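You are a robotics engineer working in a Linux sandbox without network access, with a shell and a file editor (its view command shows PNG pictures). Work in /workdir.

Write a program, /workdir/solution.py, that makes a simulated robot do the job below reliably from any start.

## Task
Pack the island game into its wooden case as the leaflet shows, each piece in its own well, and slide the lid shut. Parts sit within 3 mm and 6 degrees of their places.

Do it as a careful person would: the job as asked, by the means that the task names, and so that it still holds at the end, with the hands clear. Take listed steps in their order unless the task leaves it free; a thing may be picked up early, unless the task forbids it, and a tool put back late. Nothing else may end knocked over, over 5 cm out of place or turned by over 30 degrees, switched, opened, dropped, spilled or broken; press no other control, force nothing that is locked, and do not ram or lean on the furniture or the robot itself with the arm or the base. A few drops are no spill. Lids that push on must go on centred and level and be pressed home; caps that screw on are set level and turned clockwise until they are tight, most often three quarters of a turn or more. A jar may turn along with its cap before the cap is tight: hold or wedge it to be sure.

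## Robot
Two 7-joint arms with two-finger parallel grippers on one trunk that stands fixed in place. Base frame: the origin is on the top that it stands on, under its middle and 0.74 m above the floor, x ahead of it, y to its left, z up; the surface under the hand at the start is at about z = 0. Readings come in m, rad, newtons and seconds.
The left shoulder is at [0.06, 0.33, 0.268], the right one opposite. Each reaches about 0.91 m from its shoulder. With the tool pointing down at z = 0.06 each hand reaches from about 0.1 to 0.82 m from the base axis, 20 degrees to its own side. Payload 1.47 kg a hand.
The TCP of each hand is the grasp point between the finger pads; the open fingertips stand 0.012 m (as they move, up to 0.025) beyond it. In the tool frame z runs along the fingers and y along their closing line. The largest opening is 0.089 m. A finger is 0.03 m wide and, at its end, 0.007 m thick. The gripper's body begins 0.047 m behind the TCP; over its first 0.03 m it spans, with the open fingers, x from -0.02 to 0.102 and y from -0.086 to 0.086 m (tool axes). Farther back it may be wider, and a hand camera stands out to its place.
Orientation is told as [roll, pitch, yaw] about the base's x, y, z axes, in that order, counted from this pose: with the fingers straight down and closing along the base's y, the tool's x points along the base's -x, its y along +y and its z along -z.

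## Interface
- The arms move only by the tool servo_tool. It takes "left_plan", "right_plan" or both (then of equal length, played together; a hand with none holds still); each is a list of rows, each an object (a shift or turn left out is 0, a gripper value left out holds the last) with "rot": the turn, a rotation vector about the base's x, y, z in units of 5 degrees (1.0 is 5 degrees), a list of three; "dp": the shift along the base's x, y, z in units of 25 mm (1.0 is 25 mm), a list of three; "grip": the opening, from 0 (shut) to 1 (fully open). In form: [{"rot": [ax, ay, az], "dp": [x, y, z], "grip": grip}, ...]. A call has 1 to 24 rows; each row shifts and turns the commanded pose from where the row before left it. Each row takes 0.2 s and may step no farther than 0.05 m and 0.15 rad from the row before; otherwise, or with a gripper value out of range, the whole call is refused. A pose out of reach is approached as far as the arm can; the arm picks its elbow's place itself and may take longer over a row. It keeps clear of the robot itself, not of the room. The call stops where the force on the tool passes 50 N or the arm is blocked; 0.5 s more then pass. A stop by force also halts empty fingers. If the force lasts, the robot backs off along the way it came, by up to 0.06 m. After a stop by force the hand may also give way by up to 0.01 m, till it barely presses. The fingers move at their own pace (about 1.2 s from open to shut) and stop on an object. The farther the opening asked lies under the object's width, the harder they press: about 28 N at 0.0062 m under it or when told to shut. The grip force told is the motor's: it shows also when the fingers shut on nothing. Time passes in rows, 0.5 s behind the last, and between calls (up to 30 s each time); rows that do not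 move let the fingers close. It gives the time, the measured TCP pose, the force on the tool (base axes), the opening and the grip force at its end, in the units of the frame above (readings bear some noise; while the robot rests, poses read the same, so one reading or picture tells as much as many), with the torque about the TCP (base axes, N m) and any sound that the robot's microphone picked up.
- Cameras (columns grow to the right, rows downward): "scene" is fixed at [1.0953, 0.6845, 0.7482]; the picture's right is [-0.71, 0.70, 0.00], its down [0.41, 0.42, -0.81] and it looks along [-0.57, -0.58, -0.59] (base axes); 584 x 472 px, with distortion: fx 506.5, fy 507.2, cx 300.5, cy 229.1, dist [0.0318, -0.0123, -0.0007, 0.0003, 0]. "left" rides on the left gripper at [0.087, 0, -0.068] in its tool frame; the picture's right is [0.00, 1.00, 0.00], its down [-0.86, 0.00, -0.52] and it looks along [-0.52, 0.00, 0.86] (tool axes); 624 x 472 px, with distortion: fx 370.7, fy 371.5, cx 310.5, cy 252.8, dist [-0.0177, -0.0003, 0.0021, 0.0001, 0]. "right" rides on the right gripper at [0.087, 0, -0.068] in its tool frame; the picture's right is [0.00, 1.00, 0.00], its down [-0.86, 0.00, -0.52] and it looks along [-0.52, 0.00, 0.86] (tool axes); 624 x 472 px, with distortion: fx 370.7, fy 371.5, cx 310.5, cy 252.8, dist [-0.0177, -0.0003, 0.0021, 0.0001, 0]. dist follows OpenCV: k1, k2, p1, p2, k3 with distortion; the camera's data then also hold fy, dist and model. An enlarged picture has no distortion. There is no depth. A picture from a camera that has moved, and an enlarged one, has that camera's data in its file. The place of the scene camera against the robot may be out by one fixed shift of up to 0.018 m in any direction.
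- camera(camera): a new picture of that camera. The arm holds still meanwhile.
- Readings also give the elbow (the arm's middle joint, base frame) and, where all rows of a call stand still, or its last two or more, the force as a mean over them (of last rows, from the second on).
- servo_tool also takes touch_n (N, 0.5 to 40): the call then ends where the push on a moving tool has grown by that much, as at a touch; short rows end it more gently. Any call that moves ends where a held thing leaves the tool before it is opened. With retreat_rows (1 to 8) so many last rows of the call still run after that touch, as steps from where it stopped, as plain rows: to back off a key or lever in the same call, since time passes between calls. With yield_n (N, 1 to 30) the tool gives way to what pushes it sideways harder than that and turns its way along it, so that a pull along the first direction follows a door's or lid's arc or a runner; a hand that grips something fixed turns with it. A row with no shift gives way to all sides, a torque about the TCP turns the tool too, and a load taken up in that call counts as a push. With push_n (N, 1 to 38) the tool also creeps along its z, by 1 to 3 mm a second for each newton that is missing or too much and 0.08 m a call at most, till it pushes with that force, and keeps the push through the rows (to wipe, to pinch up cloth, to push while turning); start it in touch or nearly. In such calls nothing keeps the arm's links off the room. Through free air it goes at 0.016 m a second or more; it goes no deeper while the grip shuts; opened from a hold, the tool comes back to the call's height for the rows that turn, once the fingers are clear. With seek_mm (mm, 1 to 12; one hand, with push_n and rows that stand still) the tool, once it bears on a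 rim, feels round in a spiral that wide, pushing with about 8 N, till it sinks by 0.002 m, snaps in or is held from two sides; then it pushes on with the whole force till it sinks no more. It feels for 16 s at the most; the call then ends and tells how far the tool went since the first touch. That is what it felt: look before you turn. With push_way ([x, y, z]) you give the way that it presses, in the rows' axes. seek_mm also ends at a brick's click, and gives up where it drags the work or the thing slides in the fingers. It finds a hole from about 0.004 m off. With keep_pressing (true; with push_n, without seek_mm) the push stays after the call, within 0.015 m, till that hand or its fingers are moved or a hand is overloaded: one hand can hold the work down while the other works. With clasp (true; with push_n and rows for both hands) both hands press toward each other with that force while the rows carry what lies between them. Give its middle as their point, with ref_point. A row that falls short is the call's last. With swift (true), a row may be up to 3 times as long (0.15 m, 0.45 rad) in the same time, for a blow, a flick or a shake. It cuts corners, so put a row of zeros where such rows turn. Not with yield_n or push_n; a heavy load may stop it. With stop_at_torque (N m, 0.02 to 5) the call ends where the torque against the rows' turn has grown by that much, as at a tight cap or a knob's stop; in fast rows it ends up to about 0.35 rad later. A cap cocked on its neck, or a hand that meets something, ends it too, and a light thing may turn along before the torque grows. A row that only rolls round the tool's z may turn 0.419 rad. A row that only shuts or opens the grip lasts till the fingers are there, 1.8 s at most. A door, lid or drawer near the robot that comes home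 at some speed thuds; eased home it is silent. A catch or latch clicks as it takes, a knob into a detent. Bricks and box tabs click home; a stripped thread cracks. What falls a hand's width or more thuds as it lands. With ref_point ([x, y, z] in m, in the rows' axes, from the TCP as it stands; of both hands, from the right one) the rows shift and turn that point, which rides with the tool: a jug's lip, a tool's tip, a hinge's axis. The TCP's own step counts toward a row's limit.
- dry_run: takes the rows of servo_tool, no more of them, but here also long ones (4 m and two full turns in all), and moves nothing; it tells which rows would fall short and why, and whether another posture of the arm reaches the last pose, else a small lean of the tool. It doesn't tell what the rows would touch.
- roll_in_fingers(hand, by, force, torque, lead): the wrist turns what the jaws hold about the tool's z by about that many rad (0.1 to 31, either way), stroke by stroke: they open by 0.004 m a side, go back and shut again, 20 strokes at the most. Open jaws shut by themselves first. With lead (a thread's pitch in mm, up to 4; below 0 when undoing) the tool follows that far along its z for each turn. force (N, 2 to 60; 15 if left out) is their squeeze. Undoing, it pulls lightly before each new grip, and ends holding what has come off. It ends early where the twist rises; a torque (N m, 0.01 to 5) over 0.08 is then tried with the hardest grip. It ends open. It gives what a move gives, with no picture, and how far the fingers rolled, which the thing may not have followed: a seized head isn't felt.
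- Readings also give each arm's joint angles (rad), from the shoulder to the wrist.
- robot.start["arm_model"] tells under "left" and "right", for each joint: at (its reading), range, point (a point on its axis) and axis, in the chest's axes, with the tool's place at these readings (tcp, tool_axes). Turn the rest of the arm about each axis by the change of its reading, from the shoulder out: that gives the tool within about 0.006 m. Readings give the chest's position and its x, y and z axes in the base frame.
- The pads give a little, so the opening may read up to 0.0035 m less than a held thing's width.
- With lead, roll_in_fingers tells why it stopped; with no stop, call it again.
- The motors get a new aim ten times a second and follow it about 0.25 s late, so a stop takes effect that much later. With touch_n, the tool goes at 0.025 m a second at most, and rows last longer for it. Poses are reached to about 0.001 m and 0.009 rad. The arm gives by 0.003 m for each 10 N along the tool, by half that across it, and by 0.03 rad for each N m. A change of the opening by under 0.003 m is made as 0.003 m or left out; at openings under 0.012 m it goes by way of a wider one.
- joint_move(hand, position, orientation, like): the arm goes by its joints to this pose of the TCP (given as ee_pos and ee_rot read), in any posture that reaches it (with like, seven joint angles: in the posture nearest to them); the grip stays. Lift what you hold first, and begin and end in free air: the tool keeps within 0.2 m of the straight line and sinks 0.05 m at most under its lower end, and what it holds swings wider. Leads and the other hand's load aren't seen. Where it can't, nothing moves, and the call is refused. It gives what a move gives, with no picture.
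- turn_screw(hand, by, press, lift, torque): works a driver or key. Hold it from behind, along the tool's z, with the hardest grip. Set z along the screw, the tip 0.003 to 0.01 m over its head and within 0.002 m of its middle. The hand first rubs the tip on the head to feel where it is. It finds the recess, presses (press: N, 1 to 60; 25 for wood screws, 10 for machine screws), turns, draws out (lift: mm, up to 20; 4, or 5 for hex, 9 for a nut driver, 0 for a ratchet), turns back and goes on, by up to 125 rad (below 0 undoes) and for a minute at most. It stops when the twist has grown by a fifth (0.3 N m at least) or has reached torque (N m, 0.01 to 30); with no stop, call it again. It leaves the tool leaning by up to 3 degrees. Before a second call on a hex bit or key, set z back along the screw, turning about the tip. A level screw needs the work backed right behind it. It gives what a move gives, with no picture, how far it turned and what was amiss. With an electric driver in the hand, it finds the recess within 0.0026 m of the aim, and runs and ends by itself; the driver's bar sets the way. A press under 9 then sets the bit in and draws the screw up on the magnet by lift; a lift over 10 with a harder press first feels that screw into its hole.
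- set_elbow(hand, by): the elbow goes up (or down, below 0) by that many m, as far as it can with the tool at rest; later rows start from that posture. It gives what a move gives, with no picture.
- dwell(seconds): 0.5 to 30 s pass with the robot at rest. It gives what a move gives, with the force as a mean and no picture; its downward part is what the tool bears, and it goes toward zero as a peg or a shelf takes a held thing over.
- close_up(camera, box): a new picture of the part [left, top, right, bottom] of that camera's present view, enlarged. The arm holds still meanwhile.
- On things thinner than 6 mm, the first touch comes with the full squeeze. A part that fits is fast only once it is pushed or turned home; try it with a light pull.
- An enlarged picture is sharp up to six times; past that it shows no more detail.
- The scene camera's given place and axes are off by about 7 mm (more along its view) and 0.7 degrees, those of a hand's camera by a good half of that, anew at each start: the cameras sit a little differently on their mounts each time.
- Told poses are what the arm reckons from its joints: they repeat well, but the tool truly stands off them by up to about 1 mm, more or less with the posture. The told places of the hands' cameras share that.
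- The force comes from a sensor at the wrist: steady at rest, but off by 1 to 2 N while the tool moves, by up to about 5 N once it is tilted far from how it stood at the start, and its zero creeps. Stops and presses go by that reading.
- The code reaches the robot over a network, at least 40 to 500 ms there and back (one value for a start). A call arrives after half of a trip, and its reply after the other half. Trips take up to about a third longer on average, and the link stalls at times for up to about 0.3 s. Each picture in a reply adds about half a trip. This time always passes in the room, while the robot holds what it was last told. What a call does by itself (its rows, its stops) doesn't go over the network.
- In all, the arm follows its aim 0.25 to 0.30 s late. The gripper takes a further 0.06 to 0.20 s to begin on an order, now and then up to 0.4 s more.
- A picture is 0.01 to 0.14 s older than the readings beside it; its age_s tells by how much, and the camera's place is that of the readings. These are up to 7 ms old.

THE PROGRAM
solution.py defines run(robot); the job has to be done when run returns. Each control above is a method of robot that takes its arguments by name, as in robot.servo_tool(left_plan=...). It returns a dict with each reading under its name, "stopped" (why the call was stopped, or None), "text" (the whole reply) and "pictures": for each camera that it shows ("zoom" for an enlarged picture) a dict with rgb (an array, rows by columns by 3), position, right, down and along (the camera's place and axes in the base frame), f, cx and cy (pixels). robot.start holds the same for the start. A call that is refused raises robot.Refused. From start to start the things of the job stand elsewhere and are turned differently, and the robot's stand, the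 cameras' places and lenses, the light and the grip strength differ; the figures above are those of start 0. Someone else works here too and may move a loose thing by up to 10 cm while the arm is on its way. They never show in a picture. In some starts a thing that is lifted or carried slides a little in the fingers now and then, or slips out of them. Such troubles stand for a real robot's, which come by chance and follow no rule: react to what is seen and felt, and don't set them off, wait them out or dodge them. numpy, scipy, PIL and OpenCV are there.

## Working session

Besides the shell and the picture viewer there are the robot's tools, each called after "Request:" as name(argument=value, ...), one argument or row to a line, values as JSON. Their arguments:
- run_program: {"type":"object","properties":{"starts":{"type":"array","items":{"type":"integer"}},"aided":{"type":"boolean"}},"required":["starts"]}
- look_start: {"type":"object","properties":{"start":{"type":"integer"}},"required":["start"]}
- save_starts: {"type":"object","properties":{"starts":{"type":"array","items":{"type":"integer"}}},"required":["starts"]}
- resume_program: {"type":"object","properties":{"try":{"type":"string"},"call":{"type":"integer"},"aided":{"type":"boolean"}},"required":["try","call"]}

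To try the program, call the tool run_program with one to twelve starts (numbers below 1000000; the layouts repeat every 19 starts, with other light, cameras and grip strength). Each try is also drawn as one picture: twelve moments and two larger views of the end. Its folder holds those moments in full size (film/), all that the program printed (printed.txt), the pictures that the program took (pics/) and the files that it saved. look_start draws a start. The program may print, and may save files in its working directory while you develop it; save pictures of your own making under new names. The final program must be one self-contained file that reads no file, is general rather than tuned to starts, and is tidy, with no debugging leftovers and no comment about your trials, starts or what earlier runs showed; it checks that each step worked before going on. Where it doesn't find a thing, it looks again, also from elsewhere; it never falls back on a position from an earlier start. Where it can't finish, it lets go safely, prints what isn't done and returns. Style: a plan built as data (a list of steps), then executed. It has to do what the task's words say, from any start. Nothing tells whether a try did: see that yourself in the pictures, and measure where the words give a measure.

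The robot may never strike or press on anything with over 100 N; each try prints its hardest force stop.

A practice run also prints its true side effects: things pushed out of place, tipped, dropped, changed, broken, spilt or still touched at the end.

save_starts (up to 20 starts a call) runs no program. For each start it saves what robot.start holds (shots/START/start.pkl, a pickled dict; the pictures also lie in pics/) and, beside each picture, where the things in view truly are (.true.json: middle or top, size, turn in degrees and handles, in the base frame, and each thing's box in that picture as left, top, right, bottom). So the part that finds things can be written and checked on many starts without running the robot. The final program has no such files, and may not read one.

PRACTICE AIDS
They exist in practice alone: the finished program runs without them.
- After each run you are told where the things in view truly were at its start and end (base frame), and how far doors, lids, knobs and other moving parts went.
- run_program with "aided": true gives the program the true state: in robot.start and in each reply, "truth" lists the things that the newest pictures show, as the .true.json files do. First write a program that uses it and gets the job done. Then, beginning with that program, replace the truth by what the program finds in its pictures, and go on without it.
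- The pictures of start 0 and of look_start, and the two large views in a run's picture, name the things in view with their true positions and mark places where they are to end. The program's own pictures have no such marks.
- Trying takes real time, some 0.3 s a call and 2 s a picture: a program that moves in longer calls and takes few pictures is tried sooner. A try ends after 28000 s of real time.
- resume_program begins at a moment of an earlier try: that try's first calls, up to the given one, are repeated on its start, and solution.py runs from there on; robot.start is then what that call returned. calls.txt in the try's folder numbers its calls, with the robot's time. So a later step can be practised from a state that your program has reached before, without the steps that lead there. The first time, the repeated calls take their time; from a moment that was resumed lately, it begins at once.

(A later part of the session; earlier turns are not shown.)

```bash
cd /workdir && cat dev/p3_arm.py dev/p4_hand.py dev/p5_world.py
```

```text
# ---------------------------------------------------------------- kinematics

DOWN = turn("y", 180)
CAMERA_SLANT = 31.2
CAMERA = shift(87, 0, -68) @ turn("y", -CAMERA_SLANT) @ turn("z", 90)

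# The arm, stretched upwards from its shoulder, as capsules: joint that carries it, ends, radius.
LINKS = [
    (1, (0, 0, 0), (0, 84, 0), 55), (1, (0, 84, 0), (0, 80, 115), 58), (1, (0, 80, 115), (0, 0, 125), 52),
    (2, (0, 0, 125), (5, 10, 210), 50), (2, (5, 10, 210), (52, 55, 293), 52), (3, (52, 0, 293), (-25, 0, 386), 55),
    (4, (-25, 0, 386), (-25, 0, 520), 50), (4, (-25, 0, 520), (-25, -40, 636), 58),
    (5, (-25, 0, 636), (-101, 0, 636), 55), (6, (-101, 0, 636), (-101, 0, 790), 55),
]


class Arm:
    """Where an arm's tool and links are for given joint angles, and the reverse."""

    def __init__(self, start, name):
        model = start["arm_model"][name]
        chest = rigid(np.array(start["chest axes"]).T, 1000 * np.array(start["chest position"]))
        self.reading, self.limits = np.array(model["at"]), np.array(model["range"])
        self.limits[3, 0], self.limits[4], self.limits[5, 0] = 0.55, (-2.4, 2.4), 0.1       # no straight joints
        self.points = apply(chest, 1000 * np.array(model["point"]))
        self.axes = unit(np.array(model["axis"]) @ chest[:3, :3].T)
        self.tool = chest @ rigid(np.array(model["tool_axes"]).T, 1000 * np.array(model["tcp"]))
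        self.shoulder, self.sense = self.points[0], np.sign(self.axes[0, 2])
        self.cross = np.cross(np.eye(3), self.axes[:, None])
        upright = self.frames(np.zeros(7))
        balls = [(joint, apply(inverse(upright[joint]), self.shoulder + centre), radius)
                 for joint, a, b, radius in LINKS for centre in np.linspace(a, b, 5)]
        self.carriers, self.centres, self.radii = map(np.array, zip(*balls))

    def frames(self, joints):
        angles = (joints - self.reading)[:, None, None]
        frames = np.tile(np.eye(4), (7, 1, 1))
        frames[:, :3, :3] += np.sin(angles) * self.cross + (1 - np.cos(angles)) * (self.cross @ self.cross)
        frames[:, :3, 3] = self.points - np.einsum("nij,nj->ni", frames[:, :3, :3], self.points)
        return np.array(list(itertools.accumulate(frames, np.matmul)))

    def layout(self, joints):
        """The tool's pose and the centres of the balls that make up the links."""
        frames = self.frames(joints)
        carriers = frames[self.carriers]
        return frames[6] @ self.tool, np.einsum("nij,nj->ni", carriers[:, :3, :3], self.centres) + carriers[:, :3, 3]

    def solve(self, pose, swivel=0.0, margin=0.08):
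        """Joint angles for the pose with the upper arm rolled by swivel, or None if they lack that margin."""
        x, y, z = apply(pose, (0, 0, -246)) - self.shoulder
        if np.linalg.norm((x, y, z)) > 730:
            return None
        azimuth, yaw = self.sense * np.arctan2(y, x), self.sense * np.arctan2(-pose[0, 1], pose[1, 1])
        joints = np.array([azimuth - swivel, 0.3, swivel, 1.9, 0, 1.0, azimuth - yaw - np.pi])
        free = [0, 1, 3, 4, 5, 6]
        for _ in range(25):
            frames = self.frames(joints)
            tool = frames[6] @ self.tool
            error = twist_to(tool, pose) * [1, 1, 1, 300, 300, 300]
            if np.linalg.norm(error) < 0.5:
                joints[6] = wrap(joints[6], 2 * np.pi)
                return joints if ((joints - self.limits.T) * [[1], [-1]]).min() > margin else None
            axes = np.einsum("nij,nj->ni", frames[:, :3, :3], self.axes)
            points = np.einsum("nij,nj->ni", frames[:, :3, :3], self.points) + frames[:, :3, 3]
            jacobian = np.c_[np.cross(axes, tool[:3, 3] - points), 300 * axes][free]
            change = np.linalg.solve(jacobian @ jacobian.T + 40 * np.eye(6), jacobian @ error)
            joints[free] += change * min(1, 0.5 / abs(change).max())
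        return None


# --------------------------------------------------------------------- hands

OPEN = 89.0


class Trouble(Exception):
    """Something went wrong that another attempt may put right."""


class Hand:
    """One arm with its gripper and camera; readings is shared and always holds the robot's last reply."""

    def __init__(self, robot, name, readings):
        self.robot, self.name, self.readings = robot, name, readings
        self.arm = Arm(robot.start, name)
        self.side = np.sign(self.arm.shoulder[1])
        self.parking = shift(480, 450 * self.side, 260) @ turn("z", 180) @ DOWN
        self.mount, self.gains = np.eye(4), np.ones(3)
        self.offsets = [0.0]            # where along the tool's y the camera has seen the middle of held things
        self.aim = self.pose
        self.load = None

    @property
    def pose(self):
        rotation = Rotation.from_euler("xyz", self.readings[self.name + "_ee_rot"]).as_matrix()
        return rigid(rotation, 1000 * np.array(self.readings[self.name + "_ee_pos"])) @ DOWN

    @property
    def gap(self):
        return 1000 * self.readings[self.name + "_finger_gap"]

    @property
    def joints(self):
        return np.array(self.readings[self.name + "_joint angles"])

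    def fingers(self):
        return [block.at(self.pose) for block in finger_blocks(self.gap)]

    def servo(self, rows, **options):
        """Play the rows; returns why they were cut short, if they were."""
        for first in range(0, len(rows), 24):
            self.readings.update(self.robot.servo_tool(**{self.name + "_plan": rows[first:first + 24]}, **options))
            if self.readings["stopped"]:
                break
        if self.readings["stopped"] or "push_n" in options or not near(self.pose, self.aim, 5, 2):
            self.aim = self.pose
        return self.readings["stopped"]

    def move(self, goal, step=25.0, **options):
        """Go straight to goal, by step a row."""
        twist, self.aim = twist_to(self.aim, goal), goal
        count = int(max(np.linalg.norm(twist[:3]) / step, np.linalg.norm(twist[3:]) / 0.1)) + 1
        row = {"dp": (twist[:3] / count / 25).tolist(), "rot": (np.degrees(twist[3:]) / count / 5).tolist()}
        return self.servo([row] * count, **options)

    def set_gap(self, gap):
        self.servo([{"grip": float(np.clip(gap / OPEN, 0, 1))}])

    def jump(self, goal, joints):
        """Go to goal by the joints, in shorter legs if the robot refuses that; tells whether it got there."""
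        orientation = Rotation.from_matrix((goal @ DOWN)[:3, :3]).as_euler("xyz")
        try:
            self.readings.update(self.robot.joint_move(hand=self.name, position=(goal[:3, 3] / 1000).tolist(),
                                                       orientation=orientation.tolist(), like=joints.tolist()))
            self.aim = goal if near(self.pose, goal, 5, 2) and not self.readings["stopped"] else self.pose
        except self.robot.Refused:
            if abs(joints - self.joints).max() > 0.9:
                halfway = (self.joints + joints) / 2
                above = goal[2, 3] - self.arm.layout(joints)[0][2, 3]
                return self.jump(shift(z=above / 2) @ self.arm.layout(halfway)[0], halfway) and self.jump(goal, joints)
            self.move(goal)
        return near(self.pose, goal, 6, 2) and not self.readings["stopped"]

    def view(self):
        picture = self.robot.camera(camera=self.name)["pictures"][self.name]
        return View(picture, self.mount, self.fingers(), self.gains)


def gaze(point, distance, yaw, slant):
    """The tool's pose from which its camera looks at a point, slant degrees from straight down."""
    attitude = turn("z", yaw) @ turn("y", CAMERA_SLANT - slant) @ DOWN @ CAMERA
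    return rigid(attitude[:3, :3], point) @ shift(z=-distance) @ inverse(CAMERA)


def tool_yaw(pose):
    return np.degrees(np.arctan2(-pose[0, 1], pose[1, 1]))
# ------------------------------------------------------------ world and grips

Grip = namedtuple("Grip", "pose width opening")         # pose: the tool in the thing's frame
Load = namedtuple("Load", "name pose width origin")     # pose: the thing in the tool's frame
RELEASE = 3.5                                           # how much wider than a piece the fingers open in the case
PLAYS = np.array([RELEASE, 8, 16])                      # the same on the way to it, as far as there is room
CASE_GRIPS = [Grip(turn("z", side) @ shift(0, 81, 28 + finger_reach(8)) @ turn("z", flip) @ DOWN, 8, 20)
              for side in (0, 180) for flip in (0, 180)]
LID_GRIP = Grip(shift(108.5, 0, LID_THICKNESS + 2 + finger_reach(14)) @ turn("z", 90) @ DOWN, 14, 36)


class World:
    """Where the things were last seen; the packed pieces count as parts of the case."""

    def __init__(self):
        self.poses, self.shapes, self.packed = {}, dict(SHAPES), set()
        self.lost = {}                  # the last known poses of things that have to be searched for
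        self.failed_grips = []

    def note_lost(self, name):
        if name in self.poses:
            self.lost[name] = self.poses.pop(name)

    def note_packed(self, name):
        self.packed.add(name)
        self.shapes["case"] = CaseShape(self.packed)
        del self.poses[name]

    def note_loose(self, name):
        self.packed.remove(name)
        self.shapes["case"] = CaseShape(self.packed)
        self.poses[name] = self.seat(name)

    def walls(self, *left_out):
        return [solid.at(pose) for name, pose in self.poses.items() if name not in left_out
                for solid in self.shapes[name].solids]

    def floors(self, *left_out, sunk=0.0):
        return [floor.at(shift(z=-sunk) @ pose) for name, pose in self.poses.items() if name not in left_out
                for floor in self.shapes[name].floors]

    def screens(self, name):
        return self.walls(name) + self.floors(name, sunk=1.0)

    def clearances(self, points, *left_out):
        """How far the points keep from the table and from each part of each thing."""
        solids = self.walls(*left_out) + self.floors(*left_out)
        return np.array([points[:, 2].min(), *(solid.distance(points).min() for solid in solids)])

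    def crowding(self, tools, gap, name, wanted=3.0):
        """How badly the hand lacks the wanted clearance at each of these poses; infinite where it does not fit."""
        points = hand_points(gap) @ tools[:, :3, :3].transpose(0, 2, 1) + tools[:, None, :3, 3]
        low, high = points.min(0) - wanted, points.max(0) + wanted
        clearances = [points[..., 2].min(1)]
        for solid in self.walls(name) + self.floors(name):
            corners = solid.corners()
            close = ((low < corners.max(0)) & (high > corners.min(0))).all(1)
            if close.any():
                clearances.append(solid.distance(points[:, close]).min(1))
        lack = np.maximum(wanted - np.array(clearances), 0)
        return np.where(lack.max(0) > wanted + 0.5, np.inf, (lack ** 2).sum(0))

    def hindrance(self, tools, gap, name):
        """The crowding at these parallel poses and on the way out of them, and more where a grip has failed."""
        costs = self.crowding(tools, gap, name)
        if lean(tools[0] @ DOWN) > 6:
            costs += self.crowding(shift(*20 * way_out(tools[0])) @ tools, gap, name)
        for failed in self.failed_grips:
            if near(tools[0], failed, 60, 20):
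                costs += 15 * (np.linalg.norm(tools[:, :3, 3] - failed[:3, 3], axis=1) < 8)
        return costs

    def free_spots(self, name):
        """The roomiest places on the floors of the trays, where a piece can be set down."""
        spots = []
        for tray in (tray for tray in ("right tray", "left tray") if tray in self.poses):
            places = apply(self.poses[tray], grid(range(-100, 101, 10), range(-100, 101, 10), [5]))
            room = np.min([wall.distance(places + 10 * UP) for wall in self.walls(name)], axis=0)
            for _ in range(3):
                if room.max() > np.linalg.norm(SHAPES[name].size) / 2 + 5:
                    spots.append(places[room.argmax()])
                    room[np.linalg.norm(places - spots[-1], axis=1) < 70] = 0
        return spots

    def resting_poses(self, name, tilt):
        """Poses in which a piece can be set down with that tilt, turned so that it is easy to take it on from there."""
        shape, poses = SHAPES[name], []
        for attitude, yaw in itertools.product(shape.attitudes + shape.doubles[1:2] * shape.round, range(0, 360, 30)):
            pose = turn("z", yaw) @ attitude
            handy = tilt or any(abs(wrap(heading(pose @ twin) - heading(self.seat(name)))) < 95 for twin in shape.twins)
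            if handy and abs(lean(pose) - tilt) < 1 and pose[0, 2] > -0.1:
                poses.append(shift(z=-shape.bottom(pose)) @ pose)
        return [shift(*spot) @ pose for spot in self.free_spots(name) for pose in poses]

    def case_grips(self):
        """The grips on the case's walls that the packed pieces leave room for."""
        pieces = [SHAPES[name].solids[0].at(seat_in_case(name)) for name in self.packed]
        return [grip for grip in CASE_GRIPS
                if all(piece.distance(apply(grip.pose, hand_points(grip.opening))).min() > 1 for piece in pieces)]

    def rest_height(self, name, pose):
        """The height of the thing's origin if it lay, turned as in pose, on what is under it."""
        if name not in WELLS:
            return 17.0 if name == "lid" else 0.0
        column = level(np.tile(pose[:2, 3], (40, 1)), 0) + np.arange(0.5, 40)[:, None] * UP
        ground = max([0, *(np.ceil(column[floor.distance(column) < 0, 2]).max(initial=0) for floor in self.floors())])
        return ground + pose[2, 3] - SHAPES[name].bottom(pose)

    def seat(self, name):
        """The pose of a piece that sits in its well."""
        return self.poses["case"] @ seat_in_case(name)

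    def is_seated(self, name, pose):
        seat, twins = self.seat(name), SHAPES[name].twins
        if SHAPES[name].round:
            return near(pose, seat, 2.5, 180) and lean(pose) < 5
        return any(near(pose @ twin, seat, 2.5, 5) for twin in twins)

    def shows_seated(self, name, views):
        basis = freedom(0.6, 0.6, 3, 2, 2, 2)
        fit = refine(views, SHAPES[name], self.seat(name), basis, self.screens(name))
        return is_sure(fit) and self.is_seated(name, fit.pose)

    def lid_place(self, short, lift=0.6):
        """The pose of the lid in line with its grooves, short of shut by that much."""
        return self.poses["case"] @ shift(3.5 + short, 0, LEDGE + lift)

    def lid_shortfall(self):
        """How far the lid has yet to slide; infinite if its nose is not in line with the grooves."""
        nose = inverse(self.lid_place(0) @ LID_NOSE) @ self.poses["lid"] @ LID_NOSE
        x, y, z = nose[:3, 3]
        return x if abs(y) < 6 and abs(z) < 7 and abs(heading(nose)) < 5 else np.inf

    def detect(self, name, view, attitudes=None, region=WORKSPACE, slack=0.0):
        shape = self.shapes[name]
        return detect(view, shape, attitudes or shape.attitudes[:1], lambda pose: self.rest_height(name, pose),
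                      region, self.walls(name), slack)

    def refit(self, name, views, pose, spread, flat):
        """Fit a thing that may be off from pose by spread, if flat only along the table."""
        angle = np.degrees(min(2 * spread / SHAPES[name].size.max(), 0.2))
        tilt = () if flat else (spread, angle, angle)
        return refine(views, self.shapes[name], pose, freedom(spread, spread, *tilt, yaw=angle), self.screens(name))

    def track(self, name, views, spread=3.0):
        """Follow a thing near where it was last seen; returns the merit of the fit, or 0 if it is not there."""
        fit = self.refit(name, views, self.poses[name], spread, flat=name != "lid")
        if not is_sure(fit):
            return 0.0
        self.poses[name] = fit.pose
        return merit(fit)

    def locate(self, name, views, guess):
        """Work out from views from several sides how a thing lies near guess; tells whether it is there."""
        shape, blocks, middle = SHAPES[name], self.screens(name), guess[:3, 3]
        guesses = [guess] + [fit.pose for view in views
                             for fit in self.detect(name, view, shape.attitudes, Block(middle - 35, middle + 35))[:2]]
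        fit = max((self.refit(name, views, pose, 4.0 if name in WELLS else 12.0, False) for pose in guesses), key=merit)
        if name in WELLS and merit(fit) < 0.8:
            fit = max(fit, tumble(views, shape, middle, blocks), key=merit)
        pose = by_print(views, shape, fit.pose, blocks, shape.doubles)
        fit = max(fit._replace(pose=pose), self.refit(name, views, pose, 2.0, False), key=merit)
        if merit(fit) < 0.6:
            return False
        pose = fit.pose
        if shape.round:
            pose = pose @ turn("z", np.degrees(np.arctan2(-pose[2, 0], pose[2, 1])))
        if name != "lid" and near(pose, levelled(pose), 1, 200 / shape.size.max()):
            pose = levelled(pose)
            if abs(pose[2, 3] - self.rest_height(name, pose)) < 2.5:
                pose[2, 3] = self.rest_height(name, pose)
        self.poses[name] = pose
        return True


def levelled(pose):
    """The pose with the axis that is nearest to the vertical set upright."""
    axis = pose[:3, abs(pose[2, :3]).argmax()]
    normal = np.cross(axis * np.sign(axis[2]), UP)
    return nudge(pose, np.r_[0, 0, 0, unit(normal) * np.arcsin(np.linalg.norm(normal))])


def way_out(tool):
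    """The direction nearest to straight up that leads along the fingers' pads."""
    return unit(UP - tool[:3, 1] * tool[2, 1])


@functools.lru_cache(maxsize=None)
def piece_grips(shape):
    """For each direction from which a piece can be pinched: its width, tool poses in its frame and their costs."""
    grips, places = [], grid((0, -4.5, 4.5, -10, 10, -16, 16, -23, 23), np.arange(7, -30, -1.5))
    for (frame, width, patch), tilt, flip in itertools.product(shape.pinches, range(0, 360, 15), (0, 180)):
        axes = turn("y", tilt) @ DOWN @ turn("z", flip)
        x, _, z = apply(inverse(axes), patch).T
        firm = [(offset, bite) for offset, bite in places
                for held in [(abs(x - offset) < 13.5) & (bite - 36 < z) & (z < bite - 2.5)]
                if held.any() and np.hypot(x[held].std(), z[held].std()) > 3.5]
        if firm:
            tools = [frame @ axes @ shift(offset, 0, bite - finger_reach(width)) for offset, bite in firm]
            grips.append((width, np.array(tools), np.array([(7 - bite + abs(offset)) / 2 for offset, bite in firm])))
    return grips


def choose_grip(world, name, goals, reachable):
    """The best grip that takes a piece from where it lies to one of the goals, and that goal; None if there is none.

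    Of the piece's like poses, the one that the grip refers to is noted in the world.
    """
    starts, grips = [world.poses[name] @ twin for twin in SHAPES[name].twins], piece_grips(SHAPES[name])

    @functools.lru_cache(maxsize=None)
    def taking(way, start):
        """For each tool pose of that way, the cost of taking the piece and the best opening for it."""
        width, tools, costs = grips[way]
        tools, openings = starts[start] @ tools, np.minimum(width + PLAYS, OPEN)
        tightest = costs + world.hindrance(tools, openings[0], name)
        if tightest.min() == np.inf or not reachable(tools[tightest.argmin()]):
            return costs + np.inf, None
        costs = np.array([tightest, *(costs + world.hindrance(tools, gap, name) for gap in openings[1:])])
        costs += (PLAYS.max() - PLAYS[:, None]) / 2
        return costs.min(0), openings[costs.argmin(0)]

    def approaches(poses, way):
        tools = [pose @ grips[way][1][0] for pose in poses]
        return [(number, tool_yaw(tool), lean(tool @ DOWN)) for number, tool in enumerate(tools) if tool[2, 2] < -0.4]

    trips = [apart(starts[0], goal)[0] for goal in goals]
    options = [((abs(wrap(yaw - 180)) + abs(wrap(yaw - first_yaw))) / 60 + (tilt + first_tilt) / 15 + trips[goal] / 100,
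                way, start, goal) for way in range(len(grips))
               for (start, first_yaw, first_tilt), (goal, yaw, tilt)
               in itertools.product(approaches(starts, way), approaches(goals, way))]
    best, least, patience = None, np.inf, 60
    for awkwardness, way, start, goal in sorted(options):
        patience -= best is not None
        if awkwardness > least or patience < -len(goals):
            break
        (width, tools, _), (costs, openings) = grips[way], taking(way, start)
        if awkwardness + costs.min() < least:
            costs = awkwardness + costs + world.hindrance(goals[goal] @ tools, width + RELEASE, name)
            choice = costs.argmin()
            if costs[choice] < least and reachable(goals[goal] @ tools[choice]):
                best, least = (starts[start], Grip(tools[choice], width, openings[choice]), goals[goal]), costs[choice]
    if best is None:
        return None
    world.poses[name] = best[0]
    return best[1:]
```

```bash
cd /workdir && sed -n 1,330p dev/p6_job.py
```

```text
# ----------------------------------------------------------------------- job

FREE = 76.0                                          # height above which the way is clear
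MIDDLE = np.array([480.0, 0.0, 0.0])                 # where both hands reach well
SWIVELS = (0.0, -0.3, 0.3, -0.6, 0.6, -0.9, 0.9)
CASE_LIFTS, LID_LIFTS = (10, 28, 45, 62), (72, 110, 150)
LID_CLEAR, LID_FED = 246.0, 190.0                    # the lid's way to go from outside the case, and once fed in


class Worker:
    """Both hands and what they know: getting about, looking, taking and putting down."""

    def __init__(self, robot):
        readings = dict(robot.start)
        self.hands = self.left, self.right = [Hand(robot, name, readings) for name in ("left", "right")]
        self.world = World()
        self.poses = self.world.poses

    # Getting about

    def other(self, hand):
        return self.left if hand is self.right else self.right

    def nearer_hand(self, point):
        return self.left if point[1] > 80 else self.right

    def room(self, hand, joints, other_joints):
        """How far the arm keeps from the leaflet and, less margins, from the other arm and the things below."""
        tool, balls = hand.arm.layout(joints)
        arm, other = hand.arm, self.other(hand).arm
        gaps = [(cdist(balls, other.layout(other_joints)[1]) - arm.radii[:, None] - other.radii).min() - 30,
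                (balls[:, 2] - arm.radii)[arm.carriers < 6].min() - FREE]
        if "leaflet" in self.poses:
            card = SHAPES["leaflet"].solids[0].at(self.poses["leaflet"])
            gaps += [(card.distance(balls) - arm.radii).min(), card.distance(apply(tool, hand_points(OPEN))).min()]
        return min(gaps)

    def posture(self, hand, poses, start=None):
        """Joint angles for the first pose that leave room at all the poses, or None.

        With start, also on the way from those angles.  Without, it is for a plan: the other arm
        counts as parked, and the margins are wider.
        """
        other = self.other(hand)
        other_joints = other.arm.solve(other.parking) if start is None else other.joints
        best, (most, margin) = None, (14.0, 0.2) if start is None else (5.0, 0.08)
        for swivel in SWIVELS:
            postures = [hand.arm.solve(pose, swivel, margin) for pose in poses]
            if all(joints is not None for joints in postures) and np.ptp(postures, axis=0).max() < 2:
                way = [] if start is None else np.linspace(start, postures[0], 9)[2:-1]
                room = min(self.room(hand, joints, other_joints) for joints in [*way, *postures])
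                if room > most:
                    best, most = postures[0], room + 2
                if most > 35:
                    break
        return best

    def lowest(self, hand, tool):
        """The height of the lowest point of the hand and its load, with the hand at tool."""
        points = [hand_points(round(hand.gap))]
        if hand.load:
            points += [solid.at(hand.load.pose).corners() for solid in SHAPES[hand.load.name].solids]
        return apply(tool, np.vstack(points))[:, 2].min()

    def raised(self, hand, tool, height=FREE):
        """The pose straight above tool at which the hand and its load are in free air."""
        return shift(z=max(0.0, height - self.lowest(hand, tool))) @ tool

    def travel(self, hand, goal, *ahead):
        """Go to goal without sagging on the way, in a posture that also suits the poses ahead."""
        joints = self.posture(hand, [goal, *ahead], hand.joints)
        if joints is None:
            raise Trouble(f"the {hand.name} hand has no clear way")
        heights = [self.lowest(hand, hand.arm.layout(on_way)[0]) for on_way in np.linspace(hand.joints, joints, 12)]
        sag = min(heights[0], heights[-1], FREE) - min(heights)
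        hop = shift(z=sag if sag > 3 else 0)
        if sag > 3:
            hand.move(hop @ hand.aim)
        arrived = hand.jump(hop @ goal, joints)
        self.check_load(hand)
        if not arrived:
            raise Trouble(f"the {hand.name} hand did not get where it should")
        if sag > 3:
            hand.move(goal)

    def rise(self, hand):
        goal = self.raised(hand, hand.pose)
        if not near(goal, hand.pose, 3, 1):
            hand.move(goal, step=18)
        self.check_load(hand)

    def park(self, hand):
        if not near(hand.pose, hand.parking, 10, 5):
            self.rise(hand)
            self.travel(hand, hand.parking)

    def engage(self, hand):
        """Make way for this hand."""
        if not self.other(hand).load:
            self.park(self.other(hand))
        self.rise(hand)

    # Looking

    def look(self, hand, point, distance, yaw=180, slant=20):
        """A view of the point from about that side, or from as near to it as the arm gets."""
        self.engage(hand)
        for swing, tip in sorted(grid((0, -20, 20, -45, 45), (0, -15, 15, -30)).tolist(), key=np.linalg.norm):
            goal = self.raised(hand, gaze(point, distance, yaw + swing, slant + tip), FREE + 15)
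            if self.posture(hand, [goal], hand.joints) is not None:
                if not near(hand.pose, goal, 5, 2):
                    self.travel(hand, goal)
                break
        if not hand.load and hand.gap < OPEN - 5:
            hand.set_gap(OPEN)
        return hand.view()

    def looker(self, point):
        """The hand to look at a point with: one that holds a piece, one that holds nothing big, or the nearer."""
        for hand in self.hands:
            if hand.load:
                return hand if hand.load.name in WELLS else self.other(hand)
        return self.nearer_hand(point)

    def vantages(self, last):
        """Wide views, first of the place where a thing was last seen, then of the whole table."""
        spots = [] if last is None else [last[:3, 3] * [1, 1, 0]]
        spots += sorted((MIDDLE + [0, y, 0] for y in (0, -320, 380)),
                        key=lambda spot: 0 if last is None else abs(spot[1] - last[1, 3]))
        for yaw, slant, distance in ((180, 12, 340), (110, 32, 380), (250, 32, 380)):
            for spot in spots:
                yield self.look(self.looker(spot), spot, distance, yaw, slant)

    def inspect(self, name, guess):
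        """Look closely from three sides at what may be the thing, however it lies; tells whether it is."""
        point, distance, views = guess[:3, 3], 170 + SHAPES[name].size.max() / 2, []
        for yaw in (90, 270, 180):
            eyes = {slant: (gaze(point, distance, yaw, slant) @ CAMERA)[:3, 3] for slant in (32, 22, 12, 2)}
            slant = next((slant for slant, eye in eyes.items() if name not in WELLS
                          or not any(wall.hides(point - 6 * UP, eye) for wall in self.world.walls(name))), 10)
            views.append(self.look(self.looker(point), point, distance, yaw, slant))
        return self.world.locate(name, views, guess)

    def find(self, name):
        """Search for a thing that is not where it was, from one place after another."""
        self.world.note_lost(name)
        rejected = []
        for number, view in enumerate(self.vantages(self.world.lost.get(name))):
            fits = [fit for fit in self.world.detect(name, view, SHAPES[name].attitudes)
                    if merit(fit) > 0.55 - 0.015 * number and not any(near(fit.pose, pose, 15, 180) for pose in rejected)]
            if fits:
                if self.inspect(name, fits[0].pose):
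                    return
                rejected.append(fits[0].pose)
        raise Trouble(f"the {name} is nowhere to be seen")

    def spot(self, name, view, region=WORKSPACE, slack=0.0):
        """Note where the view shows the thing standing upright; tells whether it does."""
        for fit in self.world.detect(name, view, region=region, slack=slack)[:1]:
            if merit(fit) > 0.62 and fit.edges > 0.58:
                self.poses[name] = fit.pose
                self.read_print(name, view)
                return True
        return False

    def read_print(self, name, view):
        """Tell by its print which way a thing faces."""
        shape, pose = SHAPES[name], self.poses[name]
        doubles = [double for double in shape.doubles if lean(pose @ double @ inverse(pose)) < 20]
        self.poses[name] = by_print([view], shape, pose, self.world.screens(name), doubles)

    def follow(self, name, view):
        """Bring a thing's pose up to date; tells whether it had stayed in its place."""
        before = self.poses[name]
        if self.world.track(name, [view]):
            return near(before, self.poses[name], 6, 180 if SHAPES[name].round else 12)
        if name != "case" or not self.spot(name, view):
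            self.find(name)
        return False

    def glance(self, name):
        """Look whether a thing is still in its place, and search for it if not; tells whether it was."""
        if name not in self.poses:
            self.find(name)
            return False
        point = self.poses[name][:3, 3]
        distance, yaw, slant = (210, 200, 38) if name in WELLS else (280, 180, 20)
        view = self.look(self.looker(point), point, distance, yaw, slant)
        stayed = self.follow(name, view)
        if stayed and name in WELLS:
            self.read_print(name, view)
            neighbours = [other for other in WELLS if other != name and other in self.poses
                          and near(self.poses[other], self.poses[name], 125, 180)
                          and view.sees(self.poses[other][None, :3, 3], self.world.walls(other), 50)[0]]
            return self.world.track(name, [view]) > 0.66 and all(self.world.track(other, [view]) for other in neighbours)
        return stayed

    def examine(self, name):
        """Find out exactly how a thing lies."""
        if name not in self.poses or not self.inspect(name, self.poses[name]):
            self.find(name)

    def survey(self, side, names):
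        """Find the tray on one side and the named things there."""
        hand, tray = getattr(self, side), side + " tray"
        missing = [tray, *names]
        for distance, yaw, slant in ((430, 180, 10), (350, 180, 36), (380, 130, 36), (380, 230, 36)):
            middle = self.poses.get(tray, shift(MIDDLE[0], self.poses["case"][1, 3] + 320 * hand.side))[:3, 3]
            view = self.look(hand, middle, distance, yaw, slant)
            for name in [name for name in names if name in missing]:
                if (name in self.poses and self.world.track(name, [view]) > 0.6
                        or self.spot(name, view, slack=3.0 * (name == "lid"))):
                    missing.remove(name)
            if tray in missing:
                pose, clearness = find_tray(view, middle, self.world.walls(tray))
                if clearness > 0.68:
                    self.poses[tray] = pose
                    missing.remove(tray)
            if not missing:
                break
        for name in names:
            if name in missing:
                self.examine(name)
            elif name in WELLS and lean(self.poses[name]) < 1:
                self.poses[name][2, 3] = self.world.rest_height(name, self.poses[name])

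    def take_stock(self, known):
        """See where the trays and the loose things are by now, other than the known one."""
        loose = [name for name in [*WELLS, "lid"] if name in self.poses and name != known]
        for hand in self.hands:
            self.survey(hand.name, [name for name in loose if self.nearer_hand(self.poses[name][:3, 3]) is hand])

    # Taking and putting down

    def take(self, hand, name, grip):
        """Close the fingers on a thing, looking before each move whether it is still there."""
        self.engage(hand)
        tool = self.poses[name] @ grip.pose
        lead_in = shift(*20 * way_out(tool))
        self.travel(hand, self.raised(hand, lead_in @ tool, FREE + 12), tool)
        hand.set_gap(grip.opening)
        if not self.follow(name, hand.view()):
            raise Trouble(f"the {name} has moved")
        tool = self.poses[name] @ grip.pose @ shift(y=-np.median(hand.offsets))
        hand.move(self.raised(hand, lead_in @ tool, FREE + 4))
        if hand.move(lead_in @ tool, touch_n=5) is None:
            hand.move(tool, touch_n=4)
        if not near(hand.pose, tool, 3.5, 2):
            self.world.failed_grips.append(tool)
            raise Trouble(f"something is in the way to the {name}")
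        if not self.world.track(name, [hand.view()], 1.5) or not near(hand.pose, self.poses[name] @ grip.pose, 4, 20):
            self.world.failed_grips.append(tool)
            raise Trouble(f"the {name} is not between the fingers")
        hand.set_gap(grip.width - 6 if name in WELLS else 0)
        if not -4 < hand.gap - grip.width < 2.5:
            hand.set_gap(max(grip.opening, hand.gap + RELEASE))
            self.world.failed_grips.append(tool)
            raise Trouble(f"the fingers missed the {name}")
        x, _, z = apply(inverse(hand.pose) @ self.poses[name] @ grip.pose, (0, 0, 0))
        hand.load = Load(name, shift(x, np.median(hand.offsets), z) @ inverse(grip.pose), hand.gap, self.poses[name])

    def check_load(self, hand):
        """Note where the held thing is, or that it is no longer held."""
        if hand.load:
            name, pose, width, _ = hand.load
            self.poses[name] = hand.pose @ pose
            if hand.gap < width - 3:
                hand.load = None
                self.world.note_lost(name)
                raise Trouble(f"the {name} slipped out of the fingers")

    def measure_load(self, hand, view):
        """See how the held thing sits between the fingers, where it may have slid and turned."""
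        def fit_from(pose, *spreads):
            return refine([view], SHAPES[name], pose, freedom(*spreads, frame=tool), self.world.screens(name))

        self.check_load(hand)
        name, tool = hand.load.name, hand.pose
        steady, slid = fit_from(self.poses[name], 0.7, 0.3), fit_from(self.poses[name], 3, 0.3, 4, 0, 8)
        if max(steady.edges, slid.edges) < 0.85:
            starts = [nudge(self.poses[name], np.r_[-drop * way_out(tool), np.radians(pitch) * tool[:3, 1]])
                      for drop, pitch in grid(range(0, 22, 3), (0, -7, 7, -14, 14))]
            slid = max(slid, *(fit_from(pose, 2, 0.3, 2, 0, 4) for pose in starts), key=merit)
            slid = max(slid, fit_from(slid.pose, 2, 0.3, 2, 0, 4), key=merit)
        aside = np.linalg.norm(np.cross((slid.pose - steady.pose)[:3, 3], unit(steady.pose[:3, 3] - view.eye)))
        moved = slid.edges > steady.edges + 0.12 and (aside > 1 or not near(slid.pose, steady.pose, 3, 3))
        fit = slid if moved or name not in WELLS else steady
        hand.load = hand.load._replace(pose=inverse(tool) @ fit.pose)
        self.poses[name] = fit.pose
        if name in WELLS and fit.edges > 0.8:
            hand.offsets.append(hand.load.pose[1, 3])

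    def release(self, hand, by):
        self.check_load(hand)
        hand.set_gap(hand.gap + by)
        hand.load = None

    def put_down(self, hand, goal):
        """Lower the held thing from free air onto its goal and let go of it."""
        name, tool = hand.load.name, goal @ inverse(hand.load.pose)
        hand.move(shift(z=5) @ tool, touch_n=4)
        if near(hand.pose, tool, 7, 3):
            hand.move(shift(z=-2) @ tool, step=1.5, touch_n=3)
        roomy = self.world.crowding(hand.pose[None], round(hand.gap + 10), name)[0] < np.inf
        self.release(hand, 10 if roomy else RELEASE)
        self.poses[name] = goal
        self.rise(hand)

    def swing(self, hand, name, hold, goal, lifts):
        """Tool poses that lift a big thing, take it over goal and turn it there; None if there is no such way."""
        start = self.poses[name]
        outline = np.vstack([solid.frame() for solid in SHAPES[name].solids])
        short = wrap(heading(goal) - heading(start))
        for angle, lift in itertools.product((short, short - np.copysign(360, short)), lifts):
            places = [(spot, 0) for spot in np.linspace(start[:2, 3], goal[:2, 3], 3)]
            places += [(goal[:2, 3], part) for part in np.linspace(0, angle, int(abs(angle) / 25) + 2)[1:]]
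            poses = [shift(*spot, lift) @ turn("z", heading(start) + part) for spot, part in places]
            tools = [pose @ inverse(hold) for pose in [start, *poses, goal]]
            if (all(self.world.clearances(apply(pose, outline), name)[1:].min() > 8 for pose in poses[1:])
                    and all(self.posture(hand, pair) is not None for pair in zip(tools, tools[1:]))):
                return tools[1:-1]
        return None

    def carry(self, name, grips, hands, goal, lifts):
        """Take a big thing by the handiest of the grips and bring it over goal; returns the hand that holds it."""
        for hand in hands:
            plans = [(self.swing(hand, name, inverse(grip.pose), goal, lifts), grip) for grip in grips]
            plans = [(max(np.linalg.norm(tool[:2, 3] - hand.arm.shoulder[:2]) for tool in tools) + 30 * len(tools),
                      grip) for tools, grip in plans if tools]
            if plans:
```

```bash
cd /workdir && sed -n 331,600p dev/p6_job.py; cat dev/p7_plan.py
```

```text
                self.take(hand, name, min(plans, key=lambda plan: plan[0])[1])
                self.bring(hand, goal, lifts)
                return hand
        raise Trouble(f"there is no way to carry the {name}")

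    def bring(self, hand, goal, lifts):
        """Bring the big thing that the hand holds over goal."""
        tools = self.swing(hand, hand.load.name, hand.load.pose, goal, lifts)
        if tools is None:
            raise Trouble(f"there is no way to carry the {hand.load.name}")
        hand.move(tools[0], step=8)
        self.check_load(hand)
        for tool in tools[1:]:
            self.travel(hand, tool)

    def hover(self, hand, goal):
        """Bring the held piece through free air over goal; returns the view from there."""
        self.engage(hand)
        tool = goal @ inverse(hand.load.pose)
        self.travel(hand, self.raised(hand, tool), tool)
        view = hand.view()
        self.measure_load(hand, view)
        return view

    def lay(self, hand, goal):
        """Set the held piece down outside its well."""
        self.hover(hand, goal)
        hand.move(self.raised(hand, goal @ inverse(hand.load.pose), FREE - 6))
        self.put_down(hand, goal)


class Packer(Worker):
    """The steps of the job."""

    def __init__(self, robot):
        super().__init__(robot)
        self.stand = None               # the pose of the case when it was last found to stand well
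        self.handled = set()

    def find_leaflet(self):
        """Find the leaflet's stand between the shoulders, which the arms have to keep clear of."""
        starts = [shift(x, y) @ turn("z", yaw) for x, y, yaw in grid((200, 250), range(-160, 161, 40), (83, 97))]
        for yaw in (180, 160, 200, 140, 220):
            view = self.look(self.right, (250, 0, 90), 480, yaw, 45)
            fit = max((refine([view], SHAPES["leaflet"], start, freedom(15, 15, 6, 1, 1, 5)) for start in starts),
                      key=merit)
            if fit.edges > 0.72:
                self.poses["leaflet"] = fit.pose
                return
        raise Trouble("the leaflet is nowhere to be seen")

    def find_case(self):
        if not any(self.spot("case", view, slack=6.0) for view in self.vantages(None)):
            raise Trouble("the case is nowhere to be seen")

    def calibrate(self, side):
        """Work out how a hand's camera truly sits and sees colours, from four views of the case."""
        hand, fits = getattr(self, side), []
        for aside, distance, yaw in ((-30, 270, 90), (30, 270, 270), (-70, 200, 180), (70, 200, 180)):
            view = self.look(hand, self.poses["case"][:3, 3] + [0, aside, 30], distance, yaw, 26)
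            fits.append(self.world.refit("case", [view], self.poses["case"], 6.0, False))
            if fits[-1].edges < 0.7:
                self.find_case()
                raise Trouble("the case has moved")
        mount, case, misfit = solve_mount([match for fit in fits for match in fit.matches], self.poses["case"])
        if misfit > 0.9:
            raise Trouble(f"the views of the {side} camera do not agree")
        hand.mount, self.poses["case"] = mount, case
        hand.gains = hand.gains * np.median([fit.matches[0][0].balance(fit.pose) for fit in fits], axis=0)

    def lid_trouble(self, pose):
        """How much room and reach would be missing for the packing and the lid if the case stood at pose."""
        lid_way = apply(pose, Block((-130, -125, 60), (370, 125, 100)).frame())
        far_well, handle = apply(pose, [(89, 0, 0), (360, 0, 0)])
        return (np.maximum(-self.world.clearances(lid_way, "case", "lid"), 0).max()
                + sum(max(np.linalg.norm(point[:2] - hand.arm.shoulder[:2]) - 650, 0)
                      for hand, point in ((self.right, far_well), (self.left, handle), (self.left, pose[:3, 3]))))

    def arrange_case(self):
        """Stand the case between the trays with its open end to the left, where the lid has room to slide in."""
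        def cost(pose):
            tight = np.maximum(10 - self.world.clearances(apply(pose, outline), "case")[1:], 0).max()
            return 10 * tight + self.lid_trouble(pose) + np.linalg.norm(pose[:3, 3] - MIDDLE) / 20

        if self.stand is not None and "case" in self.poses and near(self.poses["case"], self.stand, 15, 6):
            return
        if not self.glance("case") or self.stand is not None:
            self.take_stock("case")
        case, outline = self.poses["case"], Block((-120, -85, 3), (120, 85, 64)).frame()
        goal = min((shift(x, y) @ turn("z", 90) for x, y in grid(range(440, 521, 20), range(-140, 141, 7))), key=cost)
        if (lean(case) > 0.5 or case[2, 3] > 2 or abs(wrap(heading(case) - 90)) > 15
                or self.lid_trouble(case) > self.lid_trouble(goal) + 10):
            hand = self.left if case[1, 3] + goal[1, 3] > 0 else self.right
            hand = self.carry("case", self.world.case_grips(), [hand, self.other(hand)], goal, CASE_LIFTS)
            self.put_down(hand, goal)
            if not self.glance("case"):
                raise Trouble("the case does not stand where it should")
        self.stand = self.poses["case"]

    def plan_move(self, name):
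        """A hand, a grip and a goal that get a piece nearer to sitting in its well, and whether that is its seat.

        Where it cannot go straight there, it goes to a tray: upright if possible, else on its side or upside down.
        """
        nearer = self.nearer_hand(self.poses[name][:3, 3])
        stages = [[self.world.seat(name) @ twin for twin in SHAPES[name].twins]]
        stages += [self.world.resting_poses(name, tilt) for tilt in (0, 90, 180)]
        for goals, hand in itertools.product(stages, (nearer, self.other(nearer))):
            plan = choose_grip(self.world, name, goals,
                               lambda tool: self.posture(hand, [shift(z=80) @ tool, tool]) is not None)
            if plan:
                return hand, *plan, goals is stages[0]
        raise Trouble(f"there is no way to take the {name}")

    def insert(self, hand, twin, radius):
        """Lower the held piece into its well, trying all round at radius if it meets the rim; tells if it went in."""
        name = hand.load.name
        if not self.follow("case", self.hover(hand, self.world.seat(name) @ twin)):
            return False
        tool, rim = self.world.seat(name) @ twin @ inverse(hand.load.pose), INSERT_TOP - WELLS[name].floor
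        if self.world.crowding((shift(z=2) @ tool)[None], round(hand.gap), name)[0] == np.inf:
            raise Trouble(f"the {name} has slid too far in the fingers")
        inward = self.poses["case"][:3, 1] * 2.5 * (WELLS[name].y < -40)
        hand.move(shift(*inward) @ self.raised(hand, tool, FREE - 6))
        for x, y in [(0, 0), *oval(radius, sides=int(7 * radius))]:
            if hand.move(shift(x, y, rim + 2) @ tool, touch_n=4) is None:
                hand.move(shift(x, y, -1.5) @ tool, step=2, touch_n=3)
            self.check_load(hand)
            height = hand.pose[2, 3] - tool[2, 3]
            if not rim - 4.5 < height < rim + 1.5:
                return height < rim
        return False

    def seat(self, hand, twin):
        """Put the held piece into its well and let go of it; tells whether it is then seen to sit there."""
        name = hand.load.name
        if not any(self.insert(hand, twin, radius) for radius in (0.9, 1.6, 0.9, 2.4)):
            raise Trouble(f"the {name} does not go into its well")
        self.release(hand, RELEASE)
        self.rise(hand)
        hand.set_gap(OPEN)
        view = hand.view()
        return self.follow("case", view) and self.world.shows_seated(name, [view])

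    def pack(self, name):
        """Put a piece into its well, in several moves if it has fallen over."""
        self.arrange_case()
        if name in self.handled or not self.glance(name):
            self.glance("case")
            self.examine(name)
            self.take_stock(name)
        self.handled.add(name)
        for _ in range(5):
            if self.world.is_seated(name, self.poses[name]):
                break
            hand, grip, goal, final = self.plan_move(name)
            self.take(hand, name, grip)
            if not final:
                self.lay(hand, goal)
            elif self.seat(hand, inverse(self.world.seat(name)) @ goal):
                break
            self.examine(name)
        else:
            raise Trouble(f"the {name} does not sit in its well")
        self.world.note_packed(name)

    def review(self):
        """See that each piece still sits in its well, and put back any that does not."""
        self.glance("case")
        middle = apply(self.poses["case"], (0, 0, 30))
        views = [self.look(self.left, middle, 250, yaw, 25) for yaw in (120, 240)]
        if not all(self.follow("case", view) for view in views):
            raise Trouble("the case has moved")
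        for name in WELLS:
            if name in self.world.packed:
                self.world.note_loose(name)
            if name in self.poses and self.world.shows_seated(name, views):
                self.world.note_packed(name)
            else:
                self.pack(name)

    def sight_lid(self, along):
        """See with the right camera, at that part of the case, how it stands to the held lid; returns the way to go."""
        case = self.poses["case"]
        view = self.look(self.right, apply(case, (along, 0, 50)), 320, heading(case), 42)
        self.measure_load(self.left, self.left.view())
        if not self.follow("case", view):
            raise Trouble("the case has moved")
        held = self.poses["lid"]
        fits = (self.world.refit("lid", [view], held, spread, False) for spread in (3.0, 10.0, 1.5))
        seen = next((fit.pose for fit in fits if merit(fit) > 0.7), None)
        if seen is None:
            raise Trouble("the lid is not where the hand should hold it")
        self.poses["case"] = footprint(held @ LID_NOSE) @ inverse(footprint(seen @ LID_NOSE)) @ self.poses["case"]
        return self.world.lid_shortfall()

    def steer_lid(self, short, lift=0.6):
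        """Move the held lid along the line of the grooves; tells whether it went freely."""
        stopped = self.left.move(self.world.lid_place(short, lift) @ inverse(self.left.load.pose), step=5, touch_n=2.5)
        self.check_load(self.left)
        return not stopped

    def slide_lid(self, distance, force):
        """Push the held lid along its grooves, with no more than that force."""
        self.left.move(shift(*-distance * self.poses["case"][:3, 0]) @ self.left.aim, step=5, touch_n=force)
        self.check_load(self.left)

    def feed_lid(self):
        """Bring the lid to the case's open end and feed its nose into the grooves."""
        if "lid" in self.handled:
            self.examine("lid")
            self.glance("case")
        self.handled.add("lid")
        if self.world.lid_shortfall() < LID_CLEAR - 20:
            self.take(self.left, "lid", LID_GRIP)
            self.steer_lid(self.world.lid_shortfall())
            places = []
        else:
            self.arrange_case()
            self.examine("lid")
            self.carry("lid", [LID_GRIP], [self.left], self.world.lid_place(LID_CLEAR, 3), LID_LIFTS)
            self.measure_load(self.left, self.left.view())
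            self.sight_lid(110)
            self.steer_lid(LID_CLEAR - 6, 2.5)
            self.sight_lid(110)
            places = [(235, 2.5), (220, 2.5), (210, 0.6)]
        if places or self.world.lid_shortfall() > LID_FED:
            all(self.steer_lid(*place) for place in [*places, (LID_FED - 20, 0.6)])
            if self.sight_lid(110) > LID_FED + 25:
                raise Trouble("the lid does not enter its grooves")

    def shut_lid(self):
        """Slide the lid up to the far wall, bit by bit, then let go of it and see that it is shut."""
        hand = self.left
        if not hand.load:
            self.feed_lid()
        for _ in range(12):
            short = self.sight_lid(-20)
            if not 0.8 < short < np.inf:
                break
            self.slide_lid(*((min(short - 5, 45), 4.5) if short > 9 else (short + 2, 2.5)))
        self.release(hand, 10)
        self.rise(hand)
        middle = apply(self.poses["case"], (-30, 0, LEDGE))
        views = [self.look(hand, middle, 260, heading(self.poses["case"]) + swing, 35) for swing in (0, 60)]
        if not (self.world.track("lid", views) and self.world.track("case", views, 7.0)
                and abs(self.world.lid_shortfall()) < 1.5):
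            raise Trouble("the lid is not shut")

    def withdraw(self):
        """Park both hands; what one still holds is first lowered onto whatever lies under it."""
        for hand in self.hands:
            if hand.load:
                hand.move(shift(z=-self.lowest(hand, hand.pose) - 2) @ hand.pose, step=4, touch_n=3)
                self.release(hand, 10)
            self.park(hand)

    def let_go(self):
        """Put whatever a hand holds back where it came from."""
        for hand in (hand for hand in self.hands if hand.load):
            self.check_load(hand)
            name, origin = hand.load.name, hand.load.origin
            if name in WELLS:
                self.lay(hand, origin)
                continue
            self.park(self.other(hand))
            if name == "lid" and self.world.lid_shortfall() < LID_CLEAR:
                self.slide_lid(self.world.lid_shortfall() - LID_CLEAR, 8)
            self.bring(hand, origin, LID_LIFTS if name == "lid" else CASE_LIFTS)
            self.put_down(hand, origin)
# ---------------------------------------------------------------------- plan

Step = namedtuple("Step", "aim action arguments")
ATTEMPTS = 8

PLAN = [
    Step("find the leaflet", Packer.find_leaflet, ()),
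    Step("find the case", Packer.find_case, ()),
    Step("check the right camera against the case", Packer.calibrate, ("right",)),
    Step("find the leaflet more exactly", Packer.find_leaflet, ()),
    Step("find the things on the right", Packer.survey,
         ("right", ("red box", "blue box", "green box", "yellow box", "teal deck", "orange deck", "sand timer",
                    "lighthouse", "first die"))),
    Step("check the left camera against the case", Packer.calibrate, ("left",)),
    Step("find the things on the left", Packer.survey, ("left", ("lid", "coin pot", "second die"))),
    Step("stand the case so that the lid can slide in", Packer.arrange_case, ()),
    *[Step(f"put the {name} into its well", Packer.pack, (name,)) for name in WELLS],
    Step("see that all pieces sit in their wells", Packer.review, ()),
    Step("feed the lid into its grooves", Packer.feed_lid, ()),
    Step("slide the lid shut", Packer.shut_lid, ()),
    Step("take the hands away", Packer.withdraw, ()),
]
GIVING_UP = [
    Step("put back what is held", Packer.let_go, ()),
    Step("take the hands away", Packer.withdraw, ()),
]


def carry_out(robot, packer, step):
    """Do one step, starting it afresh whenever it goes wrong; tells whether it is done."""
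    for attempt in range(ATTEMPTS):
        try:
            if attempt:
                packer.let_go()
            step.action(packer, *step.arguments)
            return True
        except (Trouble, robot.Refused) as trouble:
            print(f"Trying to {step.aim}: {trouble}.")
    return False


def run(robot):
    packer = Packer(robot)
    for number, step in enumerate(PLAN):
        if not carry_out(robot, packer, step):
            for last_step in GIVING_UP:
                carry_out(robot, packer, last_step)
            print("Not done: " + "; ".join(left.aim for left in PLAN[number:]) + ".")
            return
    print("The game is packed and the lid is shut.")
```

```bash
cd /workdir && cat dev/e21.py dev/t35.py dev/build.sh dev/ed.py; ls runs/018_start1 runs/018_start1/pics
```

```text
def experiment(robot):
    P=Packer(robot); _PK[0]=P; P.find_leaflet(); h=P.left; P.engage(h)
    sc=robot.start['pictures']['scene']; eye=1000*np.array(sc['position']); mid=np.array([520,150,280.]); d=unit(mid-eye)
    z=unit(-UP+d*d[2])
    for x in (np.cross(d,z),-np.cross(d,z),-d):
        T=rigid(np.c_[x,np.cross(z,x),z],mid+110*z)
        try: P.travel(h,T)
        except Trouble as e: print(e); continue
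        for g in ((70,) if abs(x@d)<.5 else (70,25)):
            h.set_gap(g); c=View(sc).project(mid[None])[0]
            robot.close_up(camera='scene',box=[int(c[0]-105),int(c[1]-105),int(c[0]+105),int(c[1]+105)])
from vt import *
start,calls=pickle.load(open('runs/018_start1/calls.pkl','rb')); st=dict(start); ims=[]
off=np.array(list(map(float,sys.argv[1:3]))) if sys.argv[1:] else np.zeros(2)
for n,k,r,s in calls:
    if n=='close_up':
        v=View(r['pictures']['zoom']); T=tool(st,'left'); g=1000*st['left_finger_gap']
        im=cv2.resize((255*(r['pictures']['zoom']['rgb']/255)**.6).astype('u1')[:,:,::-1],(700,700),interpolation=cv2.INTER_CUBIC); sc=700/v.size[0]
        for p in v.project(apply(T,hand_points(round(g)))): cv2.circle(im,tuple((p*sc+off).round().astype(int).tolist()),1,(0,0,255),-1)
        ims.append(im[:,100:600]); print(700/210*506/np.linalg.norm(v.eye-T[:3,3]),'px/mm')
    elif r: st.update(r)
cv2.imwrite('dev/m.png',np.hstack(ims))
#!/bin/bash
# build.sh [final | experiment.py]
cd /workdir
python3 - "$@" <<'PY'
import glob,sys
parts=sorted(glob.glob('dev/p[1-7]_*.py'))
if sys.argv[1:]!=['final']: parts+=sys.argv[1:]+['dev/debug.py']
s='\n\n\n'.join(open(f).read().strip('\n') for f in parts)+'\n'
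compile(s,'solution.py','exec'); open('solution.py','w').write(s); print(s.count('\n'),'lines')
PY
def sub(f,a,b):
    s=open(f).read(); assert s.count(a)==1,(f,a,s.count(a)); open(f,'w').write(s.replace(a,b))
def span(f,a,b,new):
    s=open(f).read(); i=s.index(a); j=s.index(b,i) if b else len(s); open(f,'w').write(s[:i]+new+s[j:])
P1,P2,P3,P4,P5,P6,P7=['dev/'+n+'.py' for n in 'p1_shapes p2_vision p3_arm p4_hand p5_world p6_job p7_plan'.split()]
runs/018_start1:
calls.pkl
calls.txt
film
film.png
log.txt
pics
printed.txt
solution.py

runs/018_start1/pics:
000_left.json
000_left.png
000_right.json
000_right.png
000_scene.json
000_scene.png
004_right.json
004_right.png
009_zoom.json
009_zoom.png
013_zoom.json
013_zoom.png
017_zoom.json
017_zoom.png
019_zoom.json
019_zoom.png
```

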